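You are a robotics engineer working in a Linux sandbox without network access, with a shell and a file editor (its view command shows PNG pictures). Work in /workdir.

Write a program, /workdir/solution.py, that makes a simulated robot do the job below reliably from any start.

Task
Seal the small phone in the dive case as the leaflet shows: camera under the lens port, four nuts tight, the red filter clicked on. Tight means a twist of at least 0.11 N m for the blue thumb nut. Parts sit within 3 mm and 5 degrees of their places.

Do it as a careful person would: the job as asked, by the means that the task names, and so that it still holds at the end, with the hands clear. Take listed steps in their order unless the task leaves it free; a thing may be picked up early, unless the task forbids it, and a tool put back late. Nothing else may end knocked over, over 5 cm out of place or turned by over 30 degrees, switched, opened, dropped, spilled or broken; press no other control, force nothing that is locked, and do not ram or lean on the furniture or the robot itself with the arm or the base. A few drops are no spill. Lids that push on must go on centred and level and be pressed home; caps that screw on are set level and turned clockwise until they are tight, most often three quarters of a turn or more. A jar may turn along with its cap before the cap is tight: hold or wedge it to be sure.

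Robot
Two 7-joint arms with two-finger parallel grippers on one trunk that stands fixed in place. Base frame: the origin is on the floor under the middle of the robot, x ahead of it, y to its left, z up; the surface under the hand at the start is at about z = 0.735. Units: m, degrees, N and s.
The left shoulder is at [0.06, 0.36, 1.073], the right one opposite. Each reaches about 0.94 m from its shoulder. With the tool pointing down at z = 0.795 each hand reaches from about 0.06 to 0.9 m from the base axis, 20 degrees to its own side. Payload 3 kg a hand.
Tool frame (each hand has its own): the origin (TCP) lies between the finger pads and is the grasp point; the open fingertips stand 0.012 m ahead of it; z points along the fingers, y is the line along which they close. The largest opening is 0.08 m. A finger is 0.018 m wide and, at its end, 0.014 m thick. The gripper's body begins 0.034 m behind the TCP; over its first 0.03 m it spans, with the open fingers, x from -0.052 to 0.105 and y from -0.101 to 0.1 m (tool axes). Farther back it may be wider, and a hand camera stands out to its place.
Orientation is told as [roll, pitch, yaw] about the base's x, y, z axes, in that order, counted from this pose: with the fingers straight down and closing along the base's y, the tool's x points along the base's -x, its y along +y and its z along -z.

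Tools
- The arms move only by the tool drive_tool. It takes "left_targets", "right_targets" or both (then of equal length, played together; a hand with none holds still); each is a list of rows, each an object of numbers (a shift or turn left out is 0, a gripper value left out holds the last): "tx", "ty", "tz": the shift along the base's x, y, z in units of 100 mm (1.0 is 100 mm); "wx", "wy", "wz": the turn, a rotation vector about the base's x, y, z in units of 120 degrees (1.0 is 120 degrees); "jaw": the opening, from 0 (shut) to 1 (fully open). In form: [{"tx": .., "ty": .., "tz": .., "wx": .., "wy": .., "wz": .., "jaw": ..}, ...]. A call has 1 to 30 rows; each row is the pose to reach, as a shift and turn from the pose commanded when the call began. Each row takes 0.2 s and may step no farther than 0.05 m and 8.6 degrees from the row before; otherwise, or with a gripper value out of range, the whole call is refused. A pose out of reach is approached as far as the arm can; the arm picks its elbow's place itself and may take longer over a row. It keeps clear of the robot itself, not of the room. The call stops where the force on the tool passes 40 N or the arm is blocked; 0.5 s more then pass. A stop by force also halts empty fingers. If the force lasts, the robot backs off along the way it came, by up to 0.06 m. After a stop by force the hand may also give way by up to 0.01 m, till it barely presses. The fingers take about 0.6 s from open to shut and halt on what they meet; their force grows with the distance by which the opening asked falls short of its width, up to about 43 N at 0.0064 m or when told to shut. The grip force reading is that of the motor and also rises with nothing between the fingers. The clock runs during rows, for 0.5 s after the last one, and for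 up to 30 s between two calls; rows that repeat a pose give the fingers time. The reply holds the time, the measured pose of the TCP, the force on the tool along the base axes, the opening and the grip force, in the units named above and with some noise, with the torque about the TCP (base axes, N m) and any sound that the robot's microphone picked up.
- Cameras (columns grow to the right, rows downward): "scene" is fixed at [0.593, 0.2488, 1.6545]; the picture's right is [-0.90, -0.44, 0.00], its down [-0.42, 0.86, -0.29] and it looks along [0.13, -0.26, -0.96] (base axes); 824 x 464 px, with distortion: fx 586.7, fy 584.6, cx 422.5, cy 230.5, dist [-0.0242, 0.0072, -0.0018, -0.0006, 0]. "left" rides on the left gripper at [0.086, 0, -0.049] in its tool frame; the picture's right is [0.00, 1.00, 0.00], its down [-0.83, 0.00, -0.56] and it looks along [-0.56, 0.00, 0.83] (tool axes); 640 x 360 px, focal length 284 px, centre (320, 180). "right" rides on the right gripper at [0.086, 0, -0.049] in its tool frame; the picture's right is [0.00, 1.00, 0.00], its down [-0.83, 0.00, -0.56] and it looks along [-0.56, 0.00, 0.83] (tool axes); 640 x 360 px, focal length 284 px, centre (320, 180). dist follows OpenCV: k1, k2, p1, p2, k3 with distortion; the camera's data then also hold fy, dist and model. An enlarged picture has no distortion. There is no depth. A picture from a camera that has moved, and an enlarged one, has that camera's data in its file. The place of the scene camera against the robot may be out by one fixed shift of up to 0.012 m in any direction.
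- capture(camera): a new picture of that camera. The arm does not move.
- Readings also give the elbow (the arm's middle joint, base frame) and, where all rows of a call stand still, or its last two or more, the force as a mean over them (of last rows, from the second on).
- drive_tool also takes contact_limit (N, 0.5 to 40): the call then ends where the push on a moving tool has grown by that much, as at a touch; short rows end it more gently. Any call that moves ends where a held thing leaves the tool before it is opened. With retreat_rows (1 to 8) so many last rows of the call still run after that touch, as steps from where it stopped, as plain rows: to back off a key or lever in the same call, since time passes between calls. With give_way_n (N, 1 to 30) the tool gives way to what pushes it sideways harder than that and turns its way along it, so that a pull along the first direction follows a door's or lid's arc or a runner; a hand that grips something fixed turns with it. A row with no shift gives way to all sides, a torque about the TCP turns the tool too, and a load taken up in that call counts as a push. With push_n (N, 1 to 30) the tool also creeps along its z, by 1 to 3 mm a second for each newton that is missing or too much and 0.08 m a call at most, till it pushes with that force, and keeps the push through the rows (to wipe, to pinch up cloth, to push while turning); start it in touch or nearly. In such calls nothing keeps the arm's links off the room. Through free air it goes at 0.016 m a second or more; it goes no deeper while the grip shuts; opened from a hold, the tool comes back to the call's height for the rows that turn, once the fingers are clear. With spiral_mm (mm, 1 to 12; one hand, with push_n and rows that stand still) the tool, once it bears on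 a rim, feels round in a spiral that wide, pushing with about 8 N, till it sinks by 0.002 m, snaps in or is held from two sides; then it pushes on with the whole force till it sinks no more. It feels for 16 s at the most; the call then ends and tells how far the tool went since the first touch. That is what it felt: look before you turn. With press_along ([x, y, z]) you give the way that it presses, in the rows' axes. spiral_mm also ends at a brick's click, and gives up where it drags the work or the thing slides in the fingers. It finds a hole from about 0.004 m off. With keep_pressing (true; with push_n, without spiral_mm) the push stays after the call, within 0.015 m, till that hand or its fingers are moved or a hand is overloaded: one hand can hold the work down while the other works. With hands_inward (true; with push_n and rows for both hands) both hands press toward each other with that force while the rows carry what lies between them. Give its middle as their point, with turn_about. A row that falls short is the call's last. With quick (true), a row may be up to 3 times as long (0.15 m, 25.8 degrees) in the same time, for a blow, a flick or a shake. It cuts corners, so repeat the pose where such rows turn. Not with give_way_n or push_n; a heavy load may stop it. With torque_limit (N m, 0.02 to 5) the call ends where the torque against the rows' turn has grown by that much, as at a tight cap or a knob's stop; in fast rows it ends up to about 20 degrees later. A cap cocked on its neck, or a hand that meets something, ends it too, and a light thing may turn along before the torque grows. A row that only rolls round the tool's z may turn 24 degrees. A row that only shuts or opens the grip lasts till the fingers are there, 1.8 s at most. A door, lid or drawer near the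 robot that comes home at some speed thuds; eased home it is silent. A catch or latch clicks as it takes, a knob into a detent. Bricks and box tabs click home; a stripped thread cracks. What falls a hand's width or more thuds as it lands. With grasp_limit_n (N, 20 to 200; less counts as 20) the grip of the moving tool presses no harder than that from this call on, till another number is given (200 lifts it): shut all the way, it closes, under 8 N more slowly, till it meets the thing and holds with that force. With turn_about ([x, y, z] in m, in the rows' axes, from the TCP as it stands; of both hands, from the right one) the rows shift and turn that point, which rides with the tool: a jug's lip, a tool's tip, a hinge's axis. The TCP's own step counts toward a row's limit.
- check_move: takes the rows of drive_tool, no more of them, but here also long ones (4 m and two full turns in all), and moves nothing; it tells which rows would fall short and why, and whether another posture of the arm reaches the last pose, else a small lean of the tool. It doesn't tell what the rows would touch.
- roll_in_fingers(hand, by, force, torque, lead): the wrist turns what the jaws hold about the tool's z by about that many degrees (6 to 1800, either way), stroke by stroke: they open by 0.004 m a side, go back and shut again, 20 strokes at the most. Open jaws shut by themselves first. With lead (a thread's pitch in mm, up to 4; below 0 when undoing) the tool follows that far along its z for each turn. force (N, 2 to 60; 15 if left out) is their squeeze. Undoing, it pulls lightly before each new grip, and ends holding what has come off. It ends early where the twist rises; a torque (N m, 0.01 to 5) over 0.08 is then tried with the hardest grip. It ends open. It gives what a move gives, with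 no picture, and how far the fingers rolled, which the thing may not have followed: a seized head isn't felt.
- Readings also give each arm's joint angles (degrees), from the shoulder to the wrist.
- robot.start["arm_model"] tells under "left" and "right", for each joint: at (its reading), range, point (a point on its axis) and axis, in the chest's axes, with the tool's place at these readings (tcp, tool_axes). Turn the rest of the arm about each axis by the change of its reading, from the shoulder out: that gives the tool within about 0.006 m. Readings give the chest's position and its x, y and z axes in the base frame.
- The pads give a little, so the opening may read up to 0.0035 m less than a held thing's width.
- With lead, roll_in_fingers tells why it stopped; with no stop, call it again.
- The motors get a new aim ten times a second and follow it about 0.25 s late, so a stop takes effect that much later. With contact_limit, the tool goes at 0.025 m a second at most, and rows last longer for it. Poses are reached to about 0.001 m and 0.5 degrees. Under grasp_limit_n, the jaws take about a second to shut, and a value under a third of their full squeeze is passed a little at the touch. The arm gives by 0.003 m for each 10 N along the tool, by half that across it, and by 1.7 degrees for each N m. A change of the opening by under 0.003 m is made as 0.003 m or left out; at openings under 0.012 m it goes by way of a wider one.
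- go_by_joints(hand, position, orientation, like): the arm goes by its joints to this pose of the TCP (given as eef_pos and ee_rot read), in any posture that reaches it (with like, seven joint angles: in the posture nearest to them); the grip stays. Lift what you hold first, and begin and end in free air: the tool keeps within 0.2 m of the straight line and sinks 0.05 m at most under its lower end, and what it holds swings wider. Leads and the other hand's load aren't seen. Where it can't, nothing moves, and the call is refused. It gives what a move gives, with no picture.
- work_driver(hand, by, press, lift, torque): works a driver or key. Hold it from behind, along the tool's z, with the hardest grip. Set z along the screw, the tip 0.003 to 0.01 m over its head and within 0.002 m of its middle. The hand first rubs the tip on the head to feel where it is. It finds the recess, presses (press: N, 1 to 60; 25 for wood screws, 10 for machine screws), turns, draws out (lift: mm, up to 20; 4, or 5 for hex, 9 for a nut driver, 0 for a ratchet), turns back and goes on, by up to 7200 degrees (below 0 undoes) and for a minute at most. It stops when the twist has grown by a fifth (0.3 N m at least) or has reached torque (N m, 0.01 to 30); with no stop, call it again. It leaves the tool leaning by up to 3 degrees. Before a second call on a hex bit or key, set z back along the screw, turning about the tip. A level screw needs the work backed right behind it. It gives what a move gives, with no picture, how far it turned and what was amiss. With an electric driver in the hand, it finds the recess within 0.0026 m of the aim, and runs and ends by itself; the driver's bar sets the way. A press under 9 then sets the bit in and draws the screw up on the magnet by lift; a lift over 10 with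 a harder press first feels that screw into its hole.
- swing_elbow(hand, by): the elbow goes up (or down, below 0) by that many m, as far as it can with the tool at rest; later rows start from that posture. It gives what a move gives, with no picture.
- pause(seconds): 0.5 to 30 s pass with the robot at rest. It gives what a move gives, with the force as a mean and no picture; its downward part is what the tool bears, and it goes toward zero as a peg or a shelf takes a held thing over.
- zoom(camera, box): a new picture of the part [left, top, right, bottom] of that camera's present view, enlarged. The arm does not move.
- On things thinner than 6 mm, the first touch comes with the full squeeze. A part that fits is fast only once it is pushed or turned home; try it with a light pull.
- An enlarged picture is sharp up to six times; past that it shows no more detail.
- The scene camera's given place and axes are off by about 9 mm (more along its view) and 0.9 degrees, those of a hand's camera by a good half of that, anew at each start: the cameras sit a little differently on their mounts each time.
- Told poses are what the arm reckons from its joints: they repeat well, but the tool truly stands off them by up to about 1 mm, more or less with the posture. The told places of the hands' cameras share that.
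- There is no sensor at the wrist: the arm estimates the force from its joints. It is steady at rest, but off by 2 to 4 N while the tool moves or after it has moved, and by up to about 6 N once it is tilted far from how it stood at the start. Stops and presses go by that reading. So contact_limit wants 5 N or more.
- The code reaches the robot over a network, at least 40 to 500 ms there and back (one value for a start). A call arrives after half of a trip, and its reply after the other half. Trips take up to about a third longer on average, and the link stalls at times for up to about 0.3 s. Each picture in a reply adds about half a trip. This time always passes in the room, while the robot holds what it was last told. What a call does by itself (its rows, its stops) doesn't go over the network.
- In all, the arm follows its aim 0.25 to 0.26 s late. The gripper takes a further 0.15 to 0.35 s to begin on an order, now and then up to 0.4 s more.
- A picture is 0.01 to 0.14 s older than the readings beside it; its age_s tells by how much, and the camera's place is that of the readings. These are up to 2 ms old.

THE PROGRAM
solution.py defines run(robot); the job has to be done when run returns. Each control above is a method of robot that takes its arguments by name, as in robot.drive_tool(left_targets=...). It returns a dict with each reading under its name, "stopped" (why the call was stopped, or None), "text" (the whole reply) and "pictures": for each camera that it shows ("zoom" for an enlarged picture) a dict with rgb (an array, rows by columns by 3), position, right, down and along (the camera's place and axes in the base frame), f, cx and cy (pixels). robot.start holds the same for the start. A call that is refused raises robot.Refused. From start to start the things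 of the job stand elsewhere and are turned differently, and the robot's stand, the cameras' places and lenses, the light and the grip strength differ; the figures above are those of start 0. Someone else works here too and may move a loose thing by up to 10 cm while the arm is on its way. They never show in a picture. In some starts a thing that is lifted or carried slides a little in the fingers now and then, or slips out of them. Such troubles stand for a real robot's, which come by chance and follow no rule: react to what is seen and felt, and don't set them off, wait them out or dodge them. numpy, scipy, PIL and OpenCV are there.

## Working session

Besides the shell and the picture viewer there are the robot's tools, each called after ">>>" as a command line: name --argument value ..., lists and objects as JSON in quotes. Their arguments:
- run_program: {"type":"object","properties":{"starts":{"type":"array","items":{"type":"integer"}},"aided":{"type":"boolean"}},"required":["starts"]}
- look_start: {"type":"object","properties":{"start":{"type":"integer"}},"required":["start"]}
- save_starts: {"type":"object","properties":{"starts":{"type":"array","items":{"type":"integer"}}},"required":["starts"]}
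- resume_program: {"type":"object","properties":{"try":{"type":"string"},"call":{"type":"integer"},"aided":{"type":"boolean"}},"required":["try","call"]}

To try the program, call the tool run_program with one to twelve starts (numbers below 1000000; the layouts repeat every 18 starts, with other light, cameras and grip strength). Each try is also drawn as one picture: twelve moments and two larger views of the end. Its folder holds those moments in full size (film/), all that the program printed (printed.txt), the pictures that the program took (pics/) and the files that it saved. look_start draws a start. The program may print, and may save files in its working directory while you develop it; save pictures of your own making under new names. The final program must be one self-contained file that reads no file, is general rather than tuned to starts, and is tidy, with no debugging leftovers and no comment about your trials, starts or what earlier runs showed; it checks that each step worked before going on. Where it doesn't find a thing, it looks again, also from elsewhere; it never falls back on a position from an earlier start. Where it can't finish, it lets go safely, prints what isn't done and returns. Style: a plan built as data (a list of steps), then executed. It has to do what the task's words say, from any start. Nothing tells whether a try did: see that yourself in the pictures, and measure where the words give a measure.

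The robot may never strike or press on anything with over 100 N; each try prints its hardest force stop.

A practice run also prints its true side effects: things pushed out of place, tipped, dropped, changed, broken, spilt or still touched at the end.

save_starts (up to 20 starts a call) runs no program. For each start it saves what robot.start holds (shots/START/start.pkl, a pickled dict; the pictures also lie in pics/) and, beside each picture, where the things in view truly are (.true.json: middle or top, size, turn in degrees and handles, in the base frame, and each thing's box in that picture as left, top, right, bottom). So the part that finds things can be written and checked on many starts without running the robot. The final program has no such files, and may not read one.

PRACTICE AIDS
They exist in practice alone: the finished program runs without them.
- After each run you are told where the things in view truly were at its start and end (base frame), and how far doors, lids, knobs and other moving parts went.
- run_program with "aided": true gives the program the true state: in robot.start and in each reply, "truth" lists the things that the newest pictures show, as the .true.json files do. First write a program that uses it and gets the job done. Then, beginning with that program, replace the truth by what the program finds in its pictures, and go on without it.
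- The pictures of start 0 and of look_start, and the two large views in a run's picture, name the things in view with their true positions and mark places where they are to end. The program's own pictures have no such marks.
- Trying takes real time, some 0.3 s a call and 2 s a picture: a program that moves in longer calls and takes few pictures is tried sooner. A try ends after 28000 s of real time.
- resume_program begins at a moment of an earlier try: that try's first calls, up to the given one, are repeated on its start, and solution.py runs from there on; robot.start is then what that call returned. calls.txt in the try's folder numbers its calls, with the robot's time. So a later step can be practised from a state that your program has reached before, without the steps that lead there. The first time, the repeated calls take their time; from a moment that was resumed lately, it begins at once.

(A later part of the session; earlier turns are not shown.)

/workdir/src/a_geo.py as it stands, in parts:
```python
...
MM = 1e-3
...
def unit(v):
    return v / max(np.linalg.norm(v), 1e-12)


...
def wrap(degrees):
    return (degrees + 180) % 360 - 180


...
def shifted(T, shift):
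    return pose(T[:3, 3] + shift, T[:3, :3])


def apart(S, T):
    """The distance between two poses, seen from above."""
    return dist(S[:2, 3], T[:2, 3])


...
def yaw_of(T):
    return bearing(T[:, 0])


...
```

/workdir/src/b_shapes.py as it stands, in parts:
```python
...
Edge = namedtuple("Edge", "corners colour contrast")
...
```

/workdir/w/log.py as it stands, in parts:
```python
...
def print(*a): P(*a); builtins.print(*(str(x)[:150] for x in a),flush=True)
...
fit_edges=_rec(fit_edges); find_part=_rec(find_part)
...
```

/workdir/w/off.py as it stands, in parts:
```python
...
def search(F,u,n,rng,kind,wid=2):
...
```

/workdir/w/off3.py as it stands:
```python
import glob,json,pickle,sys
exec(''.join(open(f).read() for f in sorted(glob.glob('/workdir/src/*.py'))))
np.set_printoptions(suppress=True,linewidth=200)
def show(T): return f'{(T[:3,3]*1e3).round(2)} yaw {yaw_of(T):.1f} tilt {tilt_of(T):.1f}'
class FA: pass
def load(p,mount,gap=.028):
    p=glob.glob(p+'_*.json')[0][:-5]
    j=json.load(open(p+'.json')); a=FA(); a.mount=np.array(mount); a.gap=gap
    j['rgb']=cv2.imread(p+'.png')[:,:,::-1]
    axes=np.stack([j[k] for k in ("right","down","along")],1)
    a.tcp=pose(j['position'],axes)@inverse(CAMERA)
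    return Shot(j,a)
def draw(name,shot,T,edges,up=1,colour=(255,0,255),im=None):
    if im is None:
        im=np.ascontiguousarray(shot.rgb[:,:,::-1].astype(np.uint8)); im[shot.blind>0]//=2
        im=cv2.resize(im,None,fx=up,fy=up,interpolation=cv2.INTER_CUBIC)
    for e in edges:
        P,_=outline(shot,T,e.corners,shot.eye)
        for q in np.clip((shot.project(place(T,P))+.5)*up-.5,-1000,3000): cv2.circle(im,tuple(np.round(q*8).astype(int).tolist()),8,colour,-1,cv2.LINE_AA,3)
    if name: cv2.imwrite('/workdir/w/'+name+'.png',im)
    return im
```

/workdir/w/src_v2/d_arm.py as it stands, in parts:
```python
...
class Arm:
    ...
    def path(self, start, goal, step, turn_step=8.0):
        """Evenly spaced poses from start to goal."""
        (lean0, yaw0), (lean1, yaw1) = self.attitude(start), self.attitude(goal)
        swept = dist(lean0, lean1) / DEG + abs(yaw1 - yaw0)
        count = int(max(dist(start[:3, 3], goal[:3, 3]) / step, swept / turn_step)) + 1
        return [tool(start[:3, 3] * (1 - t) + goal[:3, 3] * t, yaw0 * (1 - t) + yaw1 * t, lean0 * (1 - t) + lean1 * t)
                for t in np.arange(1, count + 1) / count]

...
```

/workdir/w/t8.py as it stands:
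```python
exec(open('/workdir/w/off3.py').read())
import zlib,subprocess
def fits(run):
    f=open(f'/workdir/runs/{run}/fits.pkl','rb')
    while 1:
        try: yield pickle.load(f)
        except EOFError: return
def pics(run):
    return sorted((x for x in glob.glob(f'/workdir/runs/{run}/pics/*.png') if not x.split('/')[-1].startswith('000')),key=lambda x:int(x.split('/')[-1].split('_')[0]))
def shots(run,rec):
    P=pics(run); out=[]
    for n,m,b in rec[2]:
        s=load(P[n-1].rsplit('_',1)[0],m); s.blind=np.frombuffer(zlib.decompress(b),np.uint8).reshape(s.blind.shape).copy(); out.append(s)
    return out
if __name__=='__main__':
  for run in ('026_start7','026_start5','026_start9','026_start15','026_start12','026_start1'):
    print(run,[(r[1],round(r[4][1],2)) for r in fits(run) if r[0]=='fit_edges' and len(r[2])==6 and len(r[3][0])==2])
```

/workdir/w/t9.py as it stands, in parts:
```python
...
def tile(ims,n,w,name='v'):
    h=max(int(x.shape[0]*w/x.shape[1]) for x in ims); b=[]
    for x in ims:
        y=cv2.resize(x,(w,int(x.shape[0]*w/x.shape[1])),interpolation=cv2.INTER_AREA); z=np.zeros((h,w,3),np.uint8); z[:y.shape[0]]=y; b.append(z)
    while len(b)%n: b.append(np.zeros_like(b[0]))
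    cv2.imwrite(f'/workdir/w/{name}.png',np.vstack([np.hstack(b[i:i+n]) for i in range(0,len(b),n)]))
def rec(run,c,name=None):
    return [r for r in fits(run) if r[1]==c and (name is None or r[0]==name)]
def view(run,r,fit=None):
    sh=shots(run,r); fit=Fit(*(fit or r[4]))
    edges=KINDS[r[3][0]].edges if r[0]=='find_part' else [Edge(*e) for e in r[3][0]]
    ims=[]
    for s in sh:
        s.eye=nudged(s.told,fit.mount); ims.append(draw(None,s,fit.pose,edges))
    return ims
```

```bash
cd /workdir && cut -c1-190 runs/035_start28/log.txt | head -120
```

```text
[    0.0 c0 p0] == 0 find the housing  (real 0 s, table 735.0)
[   19.6 c20 p8]   board q 0.82
[   19.6 c20 p8]   board [641.3   1.3 735. ] yaw -0.2 tilt 0.0 | housing [679.  12.]; phone [607. 165.]; lid [ 594. -154.]; nut [747. 230.]; nut [538. -14.]; nut [678. 233.]; nut [783. 179.]
[   19.6 c20 p8] == 1 calibrate the cameras  (real 13 s, table 735.0)
[   36.3 c39 p14]   fit housing q 0.92 [675.7  15.6 741. ] yaw -17.9 tilt 0.2 | d [-3.4  3.2  0. ] [ 2.98 -0.77 -2.88  0.03 -0.19  0.06]
[   55.4 c58 p20]   fit housing q 0.97 [676.7  15.6 739.8] yaw -17.8 tilt 0.2 | d [ 1.   0.1 -1.2] [ 4.01 -1.32  3.53 -0.34  0.19 -0.5 ]
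[   55.4 c58 p20] == 2 find the parts  (real 37 s, table 734.3)
[   76.5 c76 p28]   board q 0.96
[   76.5 c76 p28]   board [641.    3.9 734.3] yaw 0.1 tilt 0.0 | housing [677.  16.]; phone [605. 168.]; lid [ 594. -152.]; nut [745. 233.]; nut [538. -12.]; nut [676. 237.]; nut [783. 182.]
[   76.5 c76 p28] == 3 bring the housing within reach of both hands  (real 50 s, table 734.3)
[   86.2 c83 p30]   fit housing q 0.91 [675.8  15.8 741.2] yaw -18.0 tilt 0.1 | d [-0.9  0.2  1.4] 
[   93.1 c89 p32]   fit housing q 0.94 [675.7  15.7 741.1] yaw -18.0 tilt 0.1 | d [-0.  -0.1 -0. ] 
[   99.2 c95 p33]   fit housing q 0.93 [676.   16.  740.9] yaw -17.9 tilt 0.2 | d [ 0.3  0.3 -0.3] 
[  103.6 c97 p33]    feel left 16.0 short 0.0 F [-1.6  0.2  1.1] gap 0.033
[  106.6 c99 p33]   grasp housing left cost 5.0 final False lean 0 yaw -108 stretch 0.556 open 33 gap 20.7 grip 28.7 held [ 0.4 72.5 22.4] 0
[  116.5 c104 p33]    feel left 24.0 short 4.6 F [0.3 0.6 0.1] gap 0.0207
[  119.7 c106 p33]   put housing [431.    3.5 734.3] yaw -90.0 tilt 0.0 lean 0
[  126.4 c113 p35]   fit housing q 0.75 [431.1   3.5 735.1] yaw -89.9 tilt 0.1 | d [ 0.1 -0.   0.8] 
[  126.4 c113 p35] == 4 calibrate the cameras at the place of work  (real 75 s, table 734.3)
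[  140.8 c131 p41]   fit housing q 0.81 [431.2   3.5 735.3] yaw -90.0 tilt 0.1 | d [0.1 0.1 0.2] [ 2.87 -0.58 -3.19  0.06 -0.16  0.21]
[  151.5 c135 p41]    feel left 30.0 short 10.1 F [-0.8  0.3  0.6] gap 0.0
[  152.7 c136 p41]   felt left 735.4
[  152.7 c136 p41]   fit housing q 0.80 [431.2   3.5 735.4] yaw -90.0 tilt 0.1 | d [-0. -0. -0.] [ 2.87 -0.45 -3.28  0.07 -0.16  0.19]
[  170.9 c156 p47]   fit housing q 0.83 [432.    3.1 733.8] yaw -90.0 tilt 0.1 | d [ 0.8 -0.5 -1.6] [ 4.21 -0.54  3.6  -0.04  0.1  -0.34]
[  181.5 c160 p47]    feel right 30.0 short 11.0 F [-1.   0.2 -0.6] gap 0.0
[  182.7 c161 p47]   felt right 734.8
[  182.7 c161 p47]   fit housing q 0.83 [431.9   3.  734.6] yaw -89.9 tilt 0.1 | d [-0.  -0.  -0.2] [ 4.09  0.1   2.99  0.01  0.14 -0.4 ]
[  182.7 c161 p47] == 5 lay the phone in, camera at the port's end  (real 105 s, table 734.8)
[  193.6 c169 p49]   fit phone q 1.00 [604.  167.9 741.4] yaw -165.0 tilt 0.2 | d [-1.3  0.3  1.1] 
[  201.3 c175 p50]   fit phone q 1.00 [604.2 167.7 741.9] yaw -164.9 tilt 0.2 | d [ 0.2 -0.2  0.4] 
[  205.7 c177 p50]    feel left 16.0 short 0.0 F [-0.3  2.1  2.7] gap 0.0678
[  209.1 c179 p50]   grasp phone left cost 0.4 final True lean 0 yaw -165 stretch 0.502 open 68 gap 55.4 grip 28.1 held [-0.5  0.  13.8] 0
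[  214.9 c183 p51]   fit phone q 0.99 [432.1   3.9 773.6] yaw -89.7 tilt 0.2 | d [0.1 0.8 0.1] 
[  214.9 c184 p52]   fit housing q 0.70 [431.3   3.6 735.6] yaw -90.0 tilt 0.2 | d [-0.7  0.6  1. ] 
[  221.1 c187 p52]    feel left 18.0 short 2.6 F [-0.2  1.  -0.1] gap 0.0554
[  232.3 c198 p56]   fit housing q 0.80 [431.3   3.4 735.4] yaw -90.0 tilt 0.1 | d [ 0.  -0.3 -0.2] 
[  232.3 c198 p56]   fit phone q 1.00 [431.3   2.9 739.5] yaw -89.9 tilt 0.1 | d [ 0.  -0.7 -0.2] 
[  232.3 c198 p56]   measured phone [ 0.5 -0.   4.1] yaw 0.1 tilt 0.1
[  232.3 c198 p56] == 6 put the lid on, port over the camera  (real 134 s, table 734.8)
[  241.7 c205 p58]   fit lid q 1.00 [ 608.8 -169.3  740.4] yaw -49.5 tilt 0.3 | d [ 14.5 -17.1   0.1] 
[  248.1 c211 p59]   fit lid q 1.00 [ 608.6 -169.5  740.8] yaw -49.5 tilt 0.1 | d [-0.3 -0.2  0.4] 
[  252.4 c213 p59]    feel right 16.0 short 0.0 F [ 0.4 -1.9  0. ] gap 0.028
[  255.4 c215 p59]   grasp lid right cost 0.0 final True lean 0 yaw 131 stretch 0.503 open 28 gap 15.7 grip 27.8 held [ 3.   0.  19.8] 0
[  260.6 c219 p60]   fit lid q 0.84 [432.2   3.8 779.6] yaw -89.9 tilt 0.3 | d [ 0.6  0.3 -0.4] 
[  260.6 c220 p61]   fit housing q 0.33 [432.    3.1 734.6] yaw -90.0 tilt 0.1 | d [ 0.7 -0.3 -0.8] 
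[  260.6 c220 p61] Setback at 'put the lid on, port over the camera': the housing is not seen where it should be
[  272.1 c226 p61]    feel right 24.0 short 3.2 F [-1.   0.2  0.3] gap 0.0157
[  275.3 c228 p61]   put lid [610.8  93.8 741.2] yaw 179.9 tilt 0.3 lean 0
[  300.6 c249 p69]   board q 0.95
[  300.6 c249 p69]   board [640.    3.9 734.8] yaw 0.0 tilt 0.0 | housing [431.   3.]; phone [431.   3.]; lid [612.  94.]; nut [676. 236.]; nut [745. 232.]; nut [537. -12.]; nut [781. 180.];
[  311.2 c256 p71]   fit housing q 0.81 [431.2   3.3 735.6] yaw -90.0 tilt 0.0 | d [-0.1 -0.1  0.2] 
[  319.3 c262 p73]   fit lid q 1.00 [611.3  93.8 741.4] yaw 179.9 tilt 1.1 | d [-1.   0.   0.7] 
[  327.8 c269 p74]   fit lid q 1.00 [612.   93.9 740.7] yaw -179.9 tilt 0.2 | d [ 0.7  0.1 -0.8] 
[  332.1 c271 p74]    feel right 16.0 short 0.0 F [-1.7  1.   0.1] gap 0.0277
[  335.1 c273 p74]   grasp lid right cost 0.7 final True lean 0 yaw -0 stretch 0.637 open 28 gap 15.7 grip 28.4 held [ 3.3  0.  19.8] 0
[  340.7 c277 p75]   fit lid q 0.85 [431.7   2.3 779.3] yaw -90.1 tilt 0.9 | d [ 0.8 -1.3  0. ] 
[  340.7 c278 p76]   fit housing q 0.34 [432.2   3.2 734.6] yaw -90.0 tilt 0.0 | d [ 1.  -0.1 -1. ] 
[  340.7 c278 p76] Setback at 'put the lid on, port over the camera': the housing is not seen where it should be
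[  351.6 c284 p76]    feel right 24.0 short 0.0 F [-2.1 -1.4  1.6] gap 0.0157
[  355.4 c286 p76]   put lid [670.  -26.1 741.7] yaw -179.9 tilt 0.7 lean 0
[  377.7 c306 p84]   board q 0.97
[  377.7 c306 p84]   board [640.2   4.  734.8] yaw 0.0 tilt 0.0 | housing [431.   3.]; phone [431.   3.]; lid [672. -26.]; nut [745. 232.]; nut [781. 181.]; nut [537. -12.]; nut [676. 236.];
[  388.2 c313 p86]   fit housing q 0.90 [431.1   3.5 735.3] yaw -90.0 tilt 0.2 | d [-0.1  0.2 -0.4] 
[  397.3 c320 p88]   fit lid q 1.00 [671.8 -25.1 740.1] yaw 179.9 tilt 0.3 | d [-0.2  0.6 -0.7] 
[  401.9 c326 p89]   fit lid q 1.00 [671.8 -24.9 740.7] yaw 179.9 tilt 0.2 | d [-0.   0.2  0.6] 
[  406.2 c328 p89]    feel right 16.0 short 0.0 F [-2.9  0.2  0.2] gap 0.0277
[  409.0 c330 p89]   grasp lid right cost -0.1 final True lean 0 yaw -0 stretch 0.621 open 28 gap 15.7 grip 28.1 held [ 3.5  0.  19.6] 0
[  414.3 c334 p90]   fit lid q 0.88 [431.7   2.4 779.5] yaw -90.3 tilt 0.4 | d [ 0.6 -1.3 -0.4] 
[  414.3 c335 p91]   fit housing q 0.33 [432.    3.  734.6] yaw -90.0 tilt 0.0 | d [ 0.9 -0.5 -0.6] 
[  414.3 c335 p91] Setback at 'put the lid on, port over the camera': the housing is not seen where it should be
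[  425.6 c341 p91]    feel right 24.0 short 3.1 F [-1.7 -1.2 -1.4] gap 0.0157
[  428.6 c343 p91]   put lid [670.2   4.  741.3] yaw 179.9 tilt 0.3 lean 0
[  451.6 c363 p99]   board q 0.96
[  451.6 c363 p99]   board [640.    4.2 734.8] yaw -0.0 tilt 0.0 | housing [431.   3.]; phone [431.   3.]; lid [672.   4.]; nut [537. -12.]; nut [676. 236.]; nut [745. 232.]; nut [781. 181.]
[  462.5 c370 p101]   fit housing q 0.96 [431.2   3.5 735.5] yaw -90.0 tilt 0.2 | d [0.2 0.  0.2] 
[  469.0 c376 p103]   fit lid q 1.00 [670.8   4.3 741.7] yaw -180.0 tilt 0.7 | d [-1.   0.6  0.9] 
[  478.1 c383 p104]   fit lid q 1.00 [671.8   4.1 740.8] yaw -179.7 tilt 0.2 | d [ 1.  -0.2 -0.9] 
[  482.5 c385 p104]    feel right 16.0 short 0.0 F [-2.9 -1.5  0.8] gap 0.0277
[  485.5 c387 p104]   grasp lid right cost 0.1 final True lean 0 yaw 0 stretch 0.634 open 28 gap 15.7 grip 28.0 held [ 3.2 -0.  19.4] 0
[  490.8 c391 p105]   fit lid q 0.96 [432.2   1.5 779.6] yaw -89.6 tilt 0.5 | d [ 1.  -1.7 -0.3] 
[  490.8 c392 p106]   fit housing q 0.36 [432.2   3.1 734.6] yaw -90.0 tilt 0.1 | d [ 1.  -0.4 -0.9] 
[  490.8 c392 p106] Setback at 'put the lid on, port over the camera': the housing is not seen where it should be
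[  501.8 c398 p106]    feel right 24.0 short 0.0 F [-1.4 -1.5  4.1] gap 0.0157
[  505.9 c400 p106]   put lid [670.    4.2 741.7] yaw -179.8 tilt 0.6 lean 0
[  529.6 c420 p114]   board q 0.97
[  529.6 c420 p114]   board [640.    4.  734.8] yaw -0.0 tilt 0.0 | housing [431.   3.]; phone [431.   3.]; lid [696.   4.]; nut [676. 236.]; nut [745. 232.]; nut [782. 181.]; nut [537. -12.
[  540.5 c427 p116]   fit housing q 0.97 [430.8   3.6 735.3] yaw -90.0 tilt 0.2 | d [-0.4  0.2 -0.2] 
[  546.4 c433 p118]   fit lid q 0.94 [671.    5.1 741.5] yaw -180.0 tilt 0.6 | d [-24.8   0.6   0.8] 
[  555.3 c440 p119]   fit lid q 1.00 [672.    5.2 740.5] yaw -179.7 tilt 0.2 | d [ 1.   0.1 -1. ] 
[  559.7 c442 p119]    feel right 16.0 short 0.0 F [-0.5 -0.7 -0.9] gap 0.0277
[  562.7 c444 p119]   grasp lid right cost 0.3 final True lean 0 yaw 0 stretch 0.635 open 28 gap 15.7 grip 28.3 held [ 3.7  0.  19.7] 0
[  568.0 c448 p120]   fit lid q 0.91 [431.2   3.  779. ] yaw -90.1 tilt 0.4 | d [ 0.5 -1.2 -0.3] 
[  568.0 c449 p121]   fit housing q 0.34 [431.9   3.  734.5] yaw -90.0 tilt 0.1 | d [ 1.1 -0.6 -0.8] 
[  568.0 c449 p121] Setback at 'put the lid on, port over the camera': the housing is not seen where it should be
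[  579.6 c455 p121]    feel right 24.0 short 3.0 F [-2.1 -1.3 -1.3] gap 0.0157
[  582.7 c457 p121]   put lid [650.   64.  741.4] yaw 180.0 tilt 0.4 lean 0
[  607.2 c477 p129]   board q 0.97
[  607.2 c477 p129]   board [640.    4.1 734.8] yaw -0.0 tilt 0.0 | housing [431.   4.]; phone [431.   3.]; lid [651.  64.]; nut [676. 236.]; nut [745. 232.]; nut [781. 181.]; nut [537. -12.
[  617.2 c484 p131]   fit housing q 0.91 [431.1   3.4 735.4] yaw -90.0 tilt 0.2 | d [ 0.3 -0.2  0.1] 
[  623.5 c490 p133]   fit lid q 0.97 [650.5  64.3 741.2] yaw 179.9 tilt 0.6 | d [-0.9  0.3  0.5] 
[  632.0 c497 p134]   fit lid q 1.00 [651.5  64.5 740.7] yaw -179.9 tilt 0.2 | d [ 1.1  0.2 -0.5] 
[  636.4 c499 p134]    feel right 16.0 short 0.0 F [-2.7 -0.1 -1.1] gap 0.0277
[  639.4 c501 p134]   grasp lid right cost 0.6 final True lean 0 yaw -0 stretch 0.650 open 28 gap 15.7 grip 28.5 held [ 3.   0.  19.8] 0
[  644.8 c505 p135]   fit lid q 0.88 [431.7   1.5 778.8] yaw -90.4 tilt 0.9 | d [ 0.9 -1.5 -0.3] 
[  644.8 c506 p136]   fit housing q 0.31 [432.2   3.  734.6] yaw -90.0 tilt 0.0 | d [ 1.1 -0.4 -0.8] 
[  644.8 c506 p136] Setback at 'put the lid on, port over the camera': the housing is not seen where it should be
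[  655.8 c512 p136]    feel right 24.0 short 0.0 F [-3.2 -3.   4.5] gap 0.0157
[  659.7 c514 p136]   put lid [670.    4.1 741.7] yaw 179.8 tilt 0.7 lean 0
[  681.4 c534 p144]   board q 0.96
[  681.4 c534 p144]   board [640.1   4.  734.8] yaw -0.0 tilt 0.0 | housing [431.   3.]; phone [431.   3.]; lid [696.   5.]; nut [537. -12.]; nut [676. 236.]; nut [745. 232.]; nut [781. 181.
[  691.3 c541 p146]   fit housing q 0.75 [431.    3.4 735.2] yaw -90.0 tilt 0.3 | d [-0.2  0.  -0.1] 
[  697.9 c547 p148]   fit lid q 1.00 [671.    5.3 741.5] yaw 179.7 tilt 0.4 | d [-24.9   0.6   0.8] 
[  706.6 c554 p149]   fit lid q 1.00 [672.    5.1 740.8] yaw 179.9 tilt 0.2 | d [ 1.1 -0.2 -0.7] 
[  711.0 c556 p149]    feel right 16.0 short 0.0 F [-2.  -1.2 -0.3] gap 0.0277
[  714.0 c558 p149]   grasp lid right cost 1.1 final True lean 0 yaw -0 stretch 0.635 open 28 gap 15.7 grip 27.7 held [ 3.   0.  19.3] 0
[  719.3 c562 p150]   fit lid q 1.00 [431.7   2.2 779. ] yaw -90.0 tilt 0.8 | d [ 0.5 -1.8 -0.5] 
[  719.3 c563 p151]   fit housing q 0.28 [431.9   3.  734.5] yaw -90.0 tilt 0.1 | d [ 1.  -0.4 -0.7] 
[  719.3 c563 p151] Setback at 'put the lid on, port over the camera': the housing is not seen where it should be
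[  730.6 c569 p151]    feel right 24.0 short 2.8 F [-2.   0.8 -1.5] gap 0.0157
[  734.0 c571 p151]   put lid [650.1  64.  741.6] yaw 180.0 tilt 0.6 lean 0
```

```bash
cd /workdir && cat w/t9.py; cut -c1-190 runs/035_start36/log.txt | head -40; grep -h felt runs/035*/log.txt | awk '{print $NF}' | tr '\n' ' '; grep -c legs runs/035*/log.txt; grep -h "glide" runs/035*/log.txt | wc -l
```

```text
exec(open('/workdir/w/t8.py').read().split("if __name__")[0])
KINDS={k.name:k for k in (CASE,PHONE,LID,NUT,FILTER)}
def tile(ims,n,w,name='v'):
    h=max(int(x.shape[0]*w/x.shape[1]) for x in ims); b=[]
    for x in ims:
        y=cv2.resize(x,(w,int(x.shape[0]*w/x.shape[1])),interpolation=cv2.INTER_AREA); z=np.zeros((h,w,3),np.uint8); z[:y.shape[0]]=y; b.append(z)
    while len(b)%n: b.append(np.zeros_like(b[0]))
    cv2.imwrite(f'/workdir/w/{name}.png',np.vstack([np.hstack(b[i:i+n]) for i in range(0,len(b),n)]))
def rec(run,c,name=None):
    return [r for r in fits(run) if r[1]==c and (name is None or r[0]==name)]
def view(run,r,fit=None):
    sh=shots(run,r); fit=Fit(*(fit or r[4]))
    edges=KINDS[r[3][0]].edges if r[0]=='find_part' else [Edge(*e) for e in r[3][0]]
    ims=[]
    for s in sh:
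        s.eye=nudged(s.told,fit.mount); ims.append(draw(None,s,fit.pose,edges))
    return ims
[    0.0 c0 p0] == 0 find the housing  (real 0 s, table 735.0)
[   20.8 c20 p8]   board q 0.61
[   20.8 c20 p8]   board [738.  -7. 735.] yaw -2.7 tilt 0.0 | housing [759.  -5.]; phone [704. 116.]; lid [ 696. -155.]; nut [619. 237.]; nut [699. 227.]; nut [674. 273.]; nut [871. 104.]; n
[   20.8 c20 p8] == 1 calibrate the cameras  (real 13 s, table 735.0)
[   36.8 c38 p14]   fit housing q 0.96 [748.    0.9 740.1] yaw -2.7 tilt 0.1 | d [-10.5   5.8  -0.9] [ 5.22 -2.9  -2.89  0.25  0.32 -0.  ]
[   54.1 c57 p20]   fit housing q 0.16 [749.6 -10.2 747.4] yaw -0.1 tilt 7.1 | d [  1.6 -11.1   7.3] [ 2.59 -3.01 -1.72 -1.35 -0.14 -2.07]
[   54.1 c57 p20] Setback at 'calibrate the cameras': the housing is not seen where it should be
[   78.1 c76 p28]   board q 0.50
[   78.1 c76 p28]   board [732.2  -0.9 734.5] yaw -2.7 tilt 0.0 | housing [748.   1.]; phone [700. 120.]; lid [ 701. -154.]; nut [696. 231.]; nut [615. 240.]; nut [668. 271.]; nut [869. 111.
[   94.6 c95 p34]   fit housing q 0.18 [757.9 -11.9 738. ] yaw -1.9 tilt 6.6 | d [  9.9 -12.8  -2.1] [ 5.69 -2.31  4.96 -0.18 -1.15 -0.76]
[   94.6 c95 p34] Setback at 'calibrate the cameras': the housing is not seen where it should be
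[  115.0 c114 p42]   board q 0.55
[  115.0 c114 p42]   board [732.7  -0.4 734.5] yaw -2.6 tilt 0.0 | housing [748.   1.]; phone [701. 121.]; lid [ 693. -150.]; nut [615. 241.]; nut [696. 232.]; nut [667. 272.]; nut [869. 111
[  131.7 c133 p48]   fit housing q 0.92 [748.6  -1.1 740.2] yaw -2.6 tilt 0.5 | d [ 0.6 -2.   0.1] [-4.97 -6.27  9.75  0.67 -0.08  0.1 ]
[  149.8 c152 p54]   fit housing q 0.94 [748.2   1.1 739.5] yaw -2.6 tilt 0.1 | d [-0.4  2.2 -0.7] [ 4.74 -3.45 -2.21  0.19  0.43 -0.09]
[  149.8 c152 p54] == 2 find the parts  (real 93 s, table 733.8)
[  170.0 c170 p62]   board q 0.98
[  170.0 c170 p62]   board [732.5   0.5 733.8] yaw -2.5 tilt 0.0 | housing [748.   1.]; phone [695. 119.]; lid [ 685. -148.]; nut [610. 237.]; nut [662. 268.]; nut [690. 229.]; nut [859. 109
[  170.0 c170 p62] == 3 bring the housing within reach of both hands  (real 106 s, table 733.8)
[  179.2 c177 p64]   fit housing q 0.88 [748.6  -1.  740. ] yaw -2.5 tilt 0.4 | d [ 0.4 -2.1  0.5] 
[  189.3 c184 p66]   fit housing q 0.94 [748.2   1.  739.6] yaw -2.6 tilt 0.2 | d [-0.4  2.  -0.5] 
[  198.3 c191 p67]   fit housing q 0.92 [748.3  -1.4 740.4] yaw -2.4 tilt 0.4 | d [ 0.1 -2.4  0.9] 
[  203.6 c194 p67]    feel left 16.0 short 0.0 F [-0.3 -0.4  1.6] gap 0.0327
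[  206.4 c196 p67]   grasp housing left cost 5.0 final False lean 0 yaw -93 stretch 0.632 open 33 gap 20.5 grip 24.7 held [ 0.2 72.5 22. ] 0
[  216.4 c201 p67]    feel left 24.0 short 5.2 F [ 1.2 -0.5  0.4] gap 0.0205
[  219.4 c203 p67]   put housing [461.5 -17.4 733.8] yaw -90.0 tilt 0.0 lean 0
[  232.1 c211 p69]   fit housing q 0.96 [461.9 -15.8 733.4] yaw -89.9 tilt 0.0 | d [ 0.5  1.7 -0.5] 
[  232.1 c211 p69] == 4 calibrate the cameras at the place of work  (real 135 s, table 733.8)
[  245.8 c229 p75]   fit housing q 0.93 [461.9 -15.8 733.9] yaw -89.8 tilt 0.2 | d [-0.  -0.   0.5] [ 4.92 -3.45 -2.98  0.08  0.42 -0.1 ]
[  256.1 c233 p75]    feel right 30.0 short 11.2 F [-1.5 -2.4  1.6] gap 0.0
[  257.3 c234 p75]   felt right 735.1
[  257.3 c234 p75]   fit housing q 0.89 [461.9 -15.8 735. ] yaw -89.8 tilt 0.2 | d [-0.  -0.1 -0.1] [ 4.83 -2.72 -3.85  0.12  0.45 -0.14]
[  277.0 c254 p81]   fit housing q 0.82 [462.5 -18.  735. ] yaw -89.8 tilt 0.2 | d [ 0.6 -2.1  0.1] [-3.9  -7.67  9.07  0.03 -0.35  0.  ]
[  287.6 c258 p81]    feel left 30.0 short 10.0 F [0.4 1.2 1. ] gap 0.0
[  288.8 c259 p81]   felt left 735.0
[  288.8 c259 p81]   fit housing q 0.82 [462.5 -18.  735. ] yaw -89.8 tilt 0.2 | d [-0. -0.  0.] [-3.9  -7.68  9.08  0.03 -0.35  0.  ]
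[  288.8 c259 p81] == 5 lay the phone in, camera at the port's end  (real 170 s, table 734.8)
[  296.2 c266 p83]   fit phone q 0.97 [696.2 118.5 741.1] yaw 174.5 tilt 0.2 | d [ 1.6 -1.   1.3] 
[  304.3 c272 p84]   fit phone q 1.00 [696.4 117.9 741.1] yaw 174.6 tilt 0.2 | d [ 0.2 -0.5 -0. ] 
[  308.6 c274 p84]    feel left 16.0 short 0.0 F [0.7 0.  1. ] gap 0.068
735.3 735.2 735.2 735.2 735.4 735.3 735.2 735.5 735.4 734.8 734.6 735.4 734.8 735.3 734.6 734.9 735.4 735.3 735.1 735.0 735.1 735.1 734.8 735.3 runs/035_start19/log.txt:0
runs/035_start22/log.txt:0
runs/035_start24/log.txt:0
runs/035_start26/log.txt:0
runs/035_start28/log.txt:0
runs/035_start29/log.txt:0
runs/035_start31/log.txt:0
runs/035_start32/log.txt:0
runs/035_start34/log.txt:0
runs/035_start36/log.txt:0
runs/035_start38/log.txt:0
runs/035_start39/log.txt:0
3
```

```bash
cd /workdir && cat w/t8.py | head -60; cat > w/t13.py <<'E'
exec(open('w/t9.py').read())
run='runs/035_start28'
ims=[]
for c in (220,549-100,83+30,184):
    for r in rec(run,c): ims+=view(run,r); print(c,r[0],r[4][1])
tile(ims[:4],2,800)
E
python w/t13.py
```

```text
exec(open('/workdir/w/off3.py').read())
import zlib,subprocess
def fits(run):
    f=open(f'/workdir/runs/{run}/fits.pkl','rb')
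    while 1:
        try: yield pickle.load(f)
        except EOFError: return
def pics(run):
    return sorted((x for x in glob.glob(f'/workdir/runs/{run}/pics/*.png') if not x.split('/')[-1].startswith('000')),key=lambda x:int(x.split('/')[-1].split('_')[0]))
def shots(run,rec):
    P=pics(run); out=[]
    for n,m,b in rec[2]:
        s=load(P[n-1].rsplit('_',1)[0],m); s.blind=np.frombuffer(zlib.decompress(b),np.uint8).reshape(s.blind.shape).copy(); out.append(s)
    return out
if __name__=='__main__':
  for run in ('026_start7','026_start5','026_start9','026_start15','026_start12','026_start1'):
    print(run,[(r[1],round(r[4][1],2)) for r in fits(run) if r[0]=='fit_edges' and len(r[2])==6 and len(r[3][0])==2])Traceback (most recent call last):
  File "/workdir/w/t13.py", line 5, in <module>
    for r in rec(run,c): ims+=view(run,r); print(c,r[0],r[4][1])
             ~~~^^^^^^^
  File "<string>", line 10, in rec
  File "<string>", line 4, in fits
FileNotFoundError: [Errno 2] No such file or directory: '/workdir/runs/runs/035_start28/fits.pkl'
```

View /workdir/w/v.png

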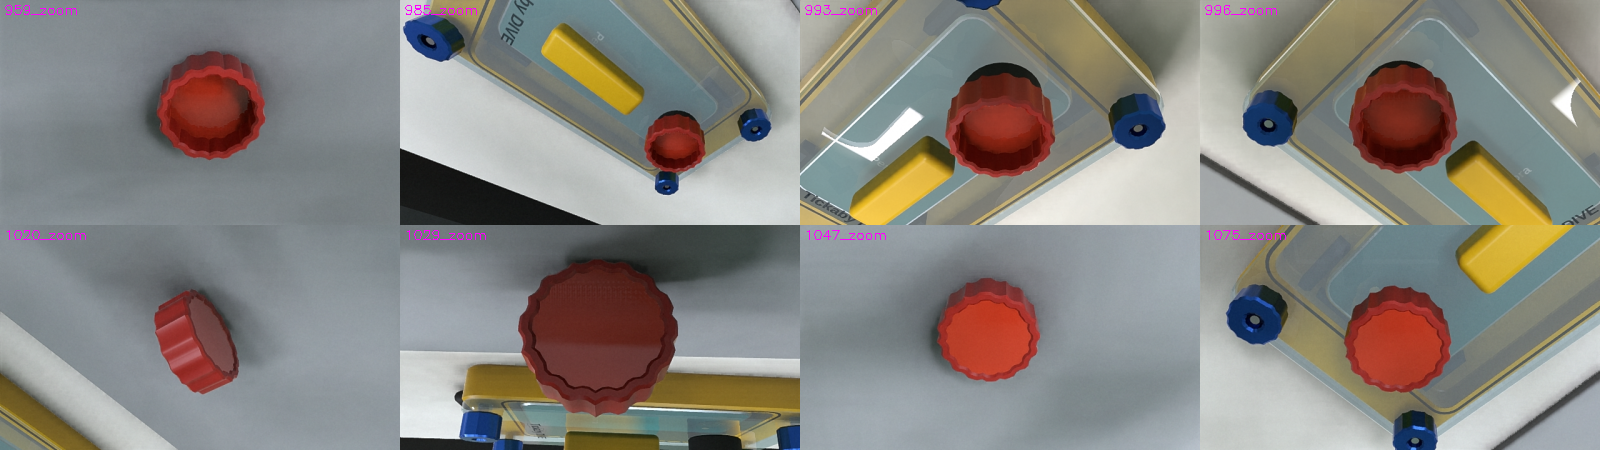

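```bash
cd /workdir && cat w/off3.py; sed -i "s#run='runs/035_start28'#run='035_start28'#" w/t13.py; python w/t13.py
```

```text
import glob,json,pickle,sys
exec(''.join(open(f).read() for f in sorted(glob.glob('/workdir/src/*.py'))))
np.set_printoptions(suppress=True,linewidth=200)
def show(T): return f'{(T[:3,3]*1e3).round(2)} yaw {yaw_of(T):.1f} tilt {tilt_of(T):.1f}'
class FA: pass
def load(p,mount,gap=.028):
    p=glob.glob(p+'_*.json')[0][:-5]
    j=json.load(open(p+'.json')); a=FA(); a.mount=np.array(mount); a.gap=gap
    j['rgb']=cv2.imread(p+'.png')[:,:,::-1]
    axes=np.stack([j[k] for k in ("right","down","along")],1)
    a.tcp=pose(j['position'],axes)@inverse(CAMERA)
    return Shot(j,a)
def draw(name,shot,T,edges,up=1,colour=(255,0,255),im=None):
    if im is None:
        im=np.ascontiguousarray(shot.rgb[:,:,::-1].astype(np.uint8)); im[shot.blind>0]//=2
        im=cv2.resize(im,None,fx=up,fy=up,interpolation=cv2.INTER_CUBIC)
    for e in edges:
        P,_=outline(shot,T,e.corners,shot.eye)
        for q in np.clip((shot.project(place(T,P))+.5)*up-.5,-1000,3000): cv2.circle(im,tuple(np.round(q*8).astype(int).tolist()),8,colour,-1,cv2.LINE_AA,3)
    if name: cv2.imwrite('/workdir/w/'+name+'.png',im)
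    return im
220 fit_edges 0.32954545454545453
449 fit_edges 0.33707865168539325
113 find_part 0.75
184 fit_edges 0.7
```

View /workdir/w/v.png

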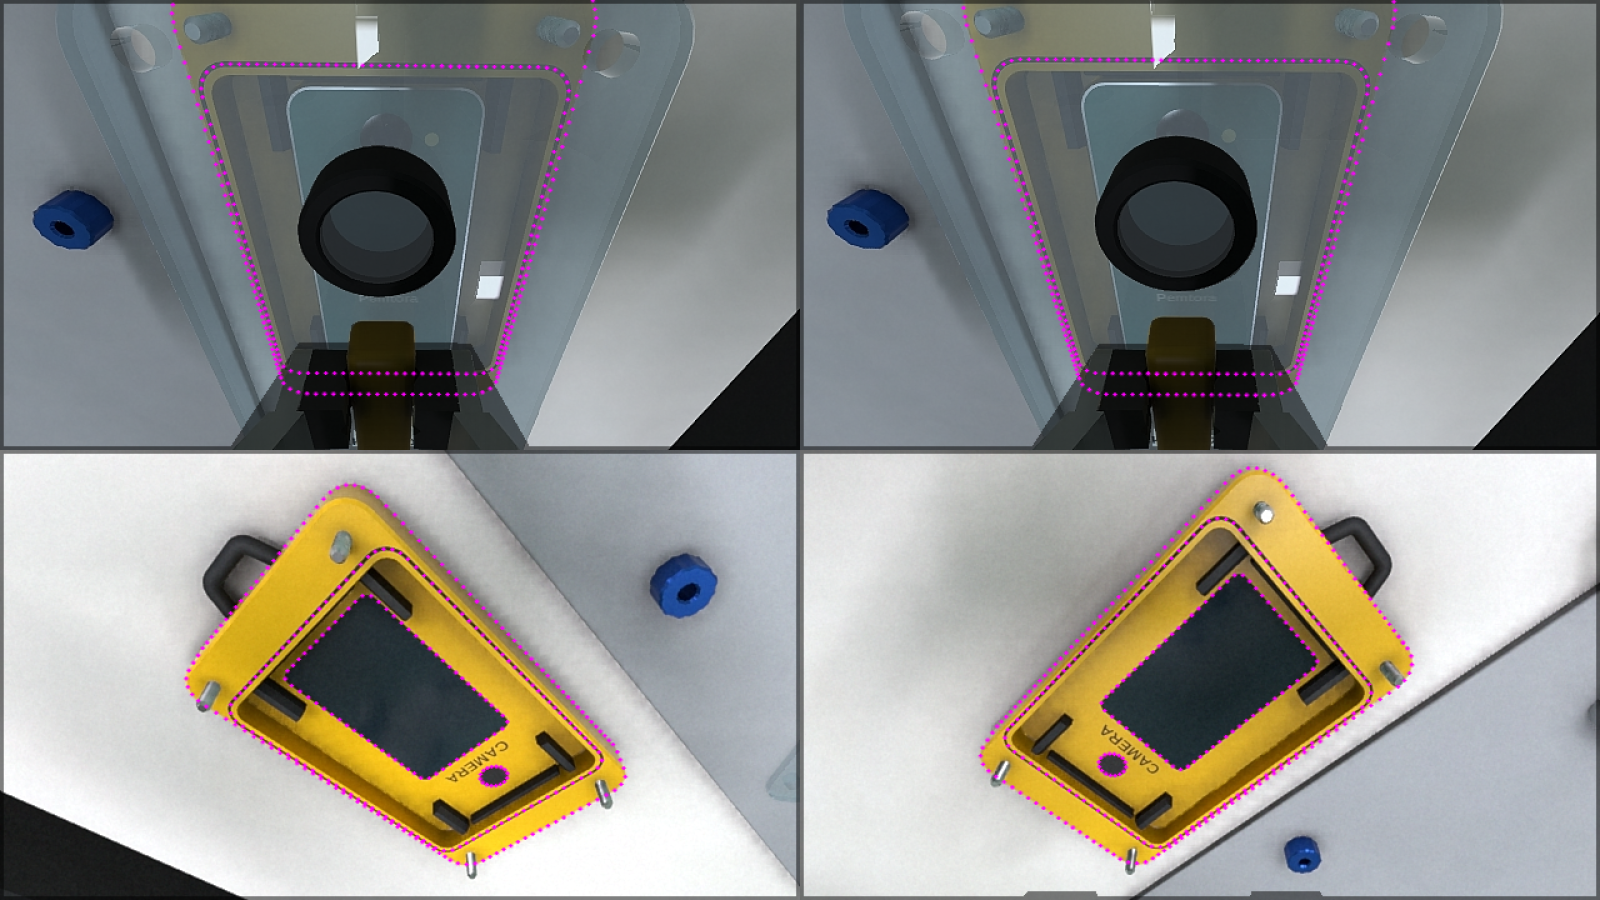

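```bash
cd /workdir && nproc && cat > w/t14.py <<'E'
exec(open('w/t9.py').read())
import os
from multiprocessing import Pool
def job(run):
    out=[]; F=list(fits(run))
    for i,r in enumerate(F):
        if r[0]=='fit_edges' and len(r[2])==1 and len(r[3][0])==2 and r[3][0][1][2]==0 and len(F[i-1][3][0])==3 and F[i-1][1]==r[1]-1:
            sh=shots(run,r); E=[Edge(*e) for e in r[3][0]]; T,sp,reach=r[3][1:]
            a=fit_edges(sh,E,T,sp,reach); l=fit_edges(sh,E[1:],T,sp,reach); y=fit_edges(sh,E[:1],a.pose,sp,1*MM)
            rng=np.random.default_rng(0); bad=[]
            for k in range(6):
                d=unit(np.r_[rng.normal(size=2),0])*rng.uniform(10,25)*MM
                b=fit_edges(sh,E[1:],shifted(T,d),sp,reach); bad.append((round(b.quality,2),round(apart(b.pose,a.pose)*1e3)))
            out.append(f'{run} c{r[1]} both {a.quality:.2f} line {l.quality:.2f} yellow {y.quality:.2f} d {((l.pose-a.pose)[:3,3]*1e3).round(1)} {wrap(yaw_of(l.pose)-yaw_of(a.pose)):.2f} bad {max(bad)}')
            if len(out)>=1: break
    return out
runs=sorted(os.path.basename(d) for d in glob.glob('runs/03[35]*'))
with Pool(8) as p:
    for o in p.map(job,runs): print('\n'.join(o))
E
python w/t14.py
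```

```text
2
033_start11 c249 both 0.26 line 0.80 yellow 0.25 d [ 0.  -0.1  0.1] 0.08 bad (np.float64(0.76), 15)
033_start13 c299 both 0.85 line 0.85 yellow 1.00 d [-0.  -0.   0.1] -0.02 bad (np.float64(0.7), 17)
033_start16 c203 both 0.67 line 0.81 yellow 0.67 d [ 0.  -0.2  0.1] -0.03 bad (np.float64(0.6), 18)
033_start18 c210 both 0.87 line 0.87 yellow 0.98 d [-0.  -0.   0.1] -0.02 bad (np.float64(0.73), 17)
033_start20 c207 both 0.89 line 0.89 yellow 1.00 d [ 0.  -0.  -0.1] 0.01 bad (np.float64(0.76), 18)
033_start21 c242 both 0.86 line 0.85 yellow 1.00 d [-0.  0. -0.] 0.00 bad (np.float64(0.47), 17)
033_start23 c208 both 0.87 line 0.87 yellow 0.94 d [-0.  -0.   0.1] -0.00 bad (np.float64(0.25), 21)
033_start25 c335 both 0.85 line 0.85 yellow 0.91 d [ 0. -0.  0.] 0.00 bad (np.float64(0.75), 17)
033_start27 c251 both 0.89 line 0.89 yellow 1.00 d [ 0.  -0.  -0.1] 0.01 bad (np.float64(0.76), 15)
033_start30 c209 both 0.83 line 0.83 yellow 0.99 d [ 0. -0. -0.] -0.00 bad (np.float64(0.77), 14)
033_start33 c228 both 0.84 line 0.93 yellow 0.92 d [ 0.  -0.1 -0.1] 0.00 bad (np.float64(0.73), 18)
033_start35 c231 both 0.83 line 0.85 yellow 0.99 d [0.  0.  0.1] -0.02 bad (np.float64(0.74), 15)
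035_start19 c219 both 0.80 line 0.81 yellow 1.00 d [-0.  0. -0.] -0.02 bad (np.float64(0.75), 16)
035_start22 c269 both 0.67 line 0.86 yellow 0.67 d [ 0.  -0.   0.1] -0.01 bad (np.float64(0.75), 15)
035_start24 c240 both 0.82 line 0.82 yellow 0.84 d [-0.  -0.   0.2] -0.02 bad (np.float64(0.76), 16)
035_start26 c288 both 0.69 line 0.69 yellow 0.90 d [-0. -0.  0.] -0.00 bad (np.float64(0.56), 18)
035_start28 c220 both 0.33 line 0.86 yellow 0.32 d [ 0.  -0.   0.1] 0.05 bad (np.float64(0.77), 14)
035_start29 c261 both 0.87 line 0.87 yellow 0.99 d [ 0. -0.  0.] -0.01 bad (np.float64(0.78), 17)
035_start31 c217 both 0.92 line 0.94 yellow 0.92 d [0. 0. 0.] -0.02 bad (np.float64(0.72), 18)
035_start32 c220 both 0.78 line 0.79 yellow 1.00 d [ 0.   0.  -0.1] 0.02 bad (np.float64(0.75), 19)
035_start34 c218 both 0.80 line 0.89 yellow 0.90 d [-0.  -0.1 -0.1] 0.02 bad (np.float64(0.61), 20)
035_start36 c316 both 0.94 line 0.95 yellow 0.91 d [-0.  -0.1 -0. ] 0.01 bad (np.float64(0.72), 24)
035_start38 c331 both 0.88 line 0.92 yellow 0.98 d [-0.  -0.  -0.1] -0.00 bad (np.float64(0.77), 18)
035_start39 c215 both 0.82 line 0.81 yellow 0.92 d [-0.  -0.   0.2] -0.03 bad (np.float64(0.31), 21)
```

```bash
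cd /workdir && cat > w/t15.py <<'E'
import re,glob,collections
import numpy as np
q=collections.defaultdict(list)
for f in sorted(glob.glob('runs/03[35]*/log.txt')):
    step=''
    for l in open(f):
        m=re.search(r'== (\d+) (.*?)  ',l)
        if m: step=re.sub(r'\d','',m.group(2))[:22]
        m=re.search(r'fit (\w+) q ([\d.]+)',l)
        if m: q[(step,m.group(1))].append((float(m.group(2)),f.split('/')[1][1:].replace('start',''),l.split()[2] if l.split()[0]=='[' else l.split()[1]))
for k,v in q.items():
    v.sort(); print(k,len(v),'p5 %.2f med %.2f'%tuple(np.percentile([x[0] for x in v],[5,50])),v[:5])
E
python w/t15.py; grep -n -B12 -A3 "Setback" runs/035_start38/log.txt | cut -c1-230 | sed -n 30,75p
```

```text
('calibrate the cameras', 'housing') 51 p5 0.78 med 0.92 [(0.16, '35_36', 'c57'), (0.18, '35_36', 'c95'), (0.77, '35_38', 'c39'), (0.78, '35_26', 'c38'), (0.81, '35_32', 'c39')]
('bring the housing with', 'housing') 105 p5 0.72 med 0.88 [(0.53, '33_13', 'c111'), (0.7, '33_11', 'c110'), (0.7, '33_20', 'c114'), (0.7, '35_32', 'c114'), (0.71, '35_39', 'c110')]
('calibrate the cameras ', 'housing') 72 p5 0.75 med 0.83 [(0.68, '33_13', 'c129'), (0.74, '33_11', 'c147'), (0.74, '33_20', 'c132'), (0.74, '35_38', 'c157'), (0.75, '35_26', 'c133')]
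('lay the phone in, came', 'phone') 114 p5 0.73 med 1.00 [(0.0, '33_13', 'c161'), (0.0, '33_21', 'c159'), (0.0, '35_38', 'c175'), (0.56, '35_19', 'c174'), (0.56, '35_32', 'c175')]
('lay the phone in, came', 'housing') 54 p5 0.70 med 0.91 [(0.56, '33_13', 'c190'), (0.7, '33_21', 'c208'), (0.7, '33_23', 'c171'), (0.7, '35_26', 'c206'), (0.7, '35_28', 'c184')]
('put the lid on, port o', 'lid') 148 p5 0.88 med 1.00 [(0.15, '33_13', 'c246'), (0.77, '35_38', 'c330'), (0.84, '35_28', 'c219'), (0.85, '35_28', 'c277'), (0.86, '33_11', 'c511')]
('put the lid on, port o', 'housing') 77 p5 0.28 med 0.85 [(0.22, '33_11', 'c567'), (0.26, '33_11', 'c249'), (0.27, '33_11', 'c359'), (0.27, '33_11', 'c512'), (0.28, '33_11', 'c304')]
('set nut  on its stud', 'nut') 415 p5 0.87 med 0.97 [(0.0, '33_23', 'c359'), (0.47, '33_16', 'c590'), (0.72, '33_16', 'c480'), (0.74, '33_16', 'c422'), (0.74, '35_19', 'c493')]
('set nut  on its stud', 'housing') 191 p5 0.82 med 0.91 [(0.03, '33_16', 'c609'), (0.08, '33_16', 'c547'), (0.71, '33_25', 'c382'), (0.72, '35_34', 'c484'), (0.73, '33_16', 'c652')]
('screw nut  down', 'housing') 356 p5 0.79 med 0.93 [(0.5, '33_23', 'c515'), (0.5, '33_23', 'c522'), (0.57, '35_26', 'c590'), (0.59, '35_26', 'c597'), (0.6, '33_23', 'c529')]
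('screw nut  down', 'nut') 90 p5 0.86 med 0.97 [(0.71, '33_25', 'c410'), (0.77, '33_27', 'c325'), (0.83, '33_13', 'c588'), (0.84, '33_16', 'c282'), (0.85, '33_27', 'c566')]
('tighten nuts  and ', 'housing') 116 p5 0.85 med 0.91 [(0.76, '33_25', 'c687'), (0.79, '33_18', 'c582'), (0.81, '35_39', 'c562'), (0.82, '35_26', 'c674'), (0.84, '33_30', 'c682')]
('set the filter on the ', 'filter') 86 p5 0.72 med 0.82 [(0.57, '35_19', 'c723'), (0.61, '35_29', 'c734'), (0.68, '33_20', 'c640'), (0.68, '35_24', 'c657'), (0.72, '33_18', 'c657')]
('set the filter on the ', 'housing') 43 p5 0.89 med 0.94 [(0.79, '33_25', 'c779'), (0.81, '33_23', 'c686'), (0.89, '35_31', 'c649'), (0.89, '35_31', 'c664'), (0.89, '35_36', 'c800')]
('click the filter on', 'housing') 42 p5 0.87 med 0.93 [(0.79, '35_26', 'c815'), (0.84, '33_16', 'c850'), (0.87, '35_32', 'c666'), (0.87, '35_34', 'c685'), (0.88, '33_23', 'c690')]
('click the filter on', 'filter') 21 p5 0.72 med 0.78 [(0.72, '35_29', 'c752'), (0.72, '35_32', 'c679'), (0.73, '35_22', 'c726'), (0.74, '33_25', 'c798'), (0.74, '35_19', 'c770')]
176-[ 1634.8 c636 p160]    roll_in_fingers ['fingers rolled: 2.0', 'strokes: 2', 'stopped: the twist at the wrist rose to the torque asked for']
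177-[ 1664.3 c642 p160]    roll_in_fingers ['fingers rolled: 2.0', 'strokes: 2', 'stopped: the twist at the wrist rose to the torque asked for']
178-[ 1688.3 c649 p160]    roll_in_fingers ['fingers rolled: 2.0', 'strokes: 2', 'stopped: the twist at the wrist rose to the torque asked for']
179-[ 1710.8 c655 p160]    roll_in_fingers ['fingers rolled: 10.0', 'strokes: 2', 'stopped: the twist at the wrist rose to the torque asked for']
180-[ 1728.7 c662 p160] == 16 tighten nuts 3 and 4  (real 861 s, table 735.0)
181-[ 1731.7 c664 p161]   fit housing q 0.90 [388.  -17.4 736.1] yaw -95.8 tilt 0.2 | d [0.6 1.6 0.1] 
182-[ 1738.9 c668 p162]   fit housing q 0.97 [387.  -19.2 736. ] yaw -95.5 tilt 0.1 | d [-1.  -1.9 -0.1] 
183-[ 1745.5 c672 p162]    drive_tool ['right hand out of reach, approached as far as the arm can: row 2 (row 2: joint 6 at its end (1 is at the shoulder); short by 0.004']
184:[ 1745.5 c672 p162] Setback at 'tighten nuts 3 and 4': the right arm stopped: out of reach
185-[ 1782.5 c697 p170]   board q 0.95
186-[ 1782.5 c697 p170]   board [630.8 124.  735. ] yaw -3.0 tilt 0.0 | housing [387. -19.]; phone [387. -20.]; lid [387. -19.]; nut [418. -95.]; nut [356.  57.]; nut [432.  50.]; nut [342. -88.]; filter [499. 235.]
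187-[ 1793.3 c703 p172]   fit housing q 0.95 [387.2 -19.2 735.2] yaw -95.7 tilt 0.3 | d [ 0.2  0.1 -0.9] 
188-[ 1802.9 c708 p173]   fit housing q 0.86 [387.9 -17.4 735.9] yaw -95.7 tilt 0.3 | d [0.7 1.7 0.7] 
189-[ 1810.5 c712 p174]   fit housing q 0.98 [387.1 -19.1 735.7] yaw -95.6 tilt 0.1 | d [-0.8 -1.7 -0.2] 
190-[ 1814.5 c714 p174]    drive_tool ['right hand out of reach, approached as far as the arm can: row 2 (row 2: joint 6 at its end (1 is at the shoulder); short by 0.004']
191:[ 1814.5 c714 p174] Setback at 'tighten nuts 3 and 4': the right arm stopped: out of reach
192-[ 1849.3 c739 p182]   board q 0.96
193-[ 1849.3 c739 p182]   board [631.  124.1 735. ] yaw -3.0 tilt 0.0 | housing [387. -19.]; phone [387. -19.]; lid [387. -19.]; nut [418. -95.]; nut [356.  57.]; nut [432.  50.]; nut [342. -88.]; filter [499. 236.]
194-[ 1861.0 c745 p184]   fit housing q 0.89 [387.3 -19.  735.2] yaw -95.6 tilt 0.2 | d [ 0.2  0.1 -0.4] 
195-[ 1869.8 c750 p185]   fit housing q 0.88 [387.7 -17.5 735.7] yaw -95.8 tilt 0.3 | d [0.4 1.5 0.4] 
196-[ 1877.6 c754 p186]   fit housing q 0.98 [387.  -19.2 735.6] yaw -95.6 tilt 0.1 | d [-0.7 -1.7 -0.1] 
197-[ 1884.2 c758 p186]    drive_tool ['right hand out of reach, approached as far as the arm can: row 2 (row 2: joint 6 at its end (1 is at the shoulder); short by 0.007']
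198:[ 1884.2 c758 p186] Setback at 'tighten nuts 3 and 4': the right arm stopped: out of reach
199-[ 1923.3 c786 p194]   board q 0.95
200-[ 1923.3 c786 p194]   board [630.9 123.6 735. ] yaw -3.0 tilt 0.0 | housing [387. -19.]; phone [387. -20.]; lid [387. -19.]; nut [418. -95.]; nut [356.  57.]; nut [432.  50.]; nut [342. -88.]; filter [499. 235.]
201-[ 1933.4 c792 p196]   fit housing q 0.97 [387.3 -19.4 735.4] yaw -95.6 tilt 0.2 | d [ 0.3 -0.2 -0.1] 
```

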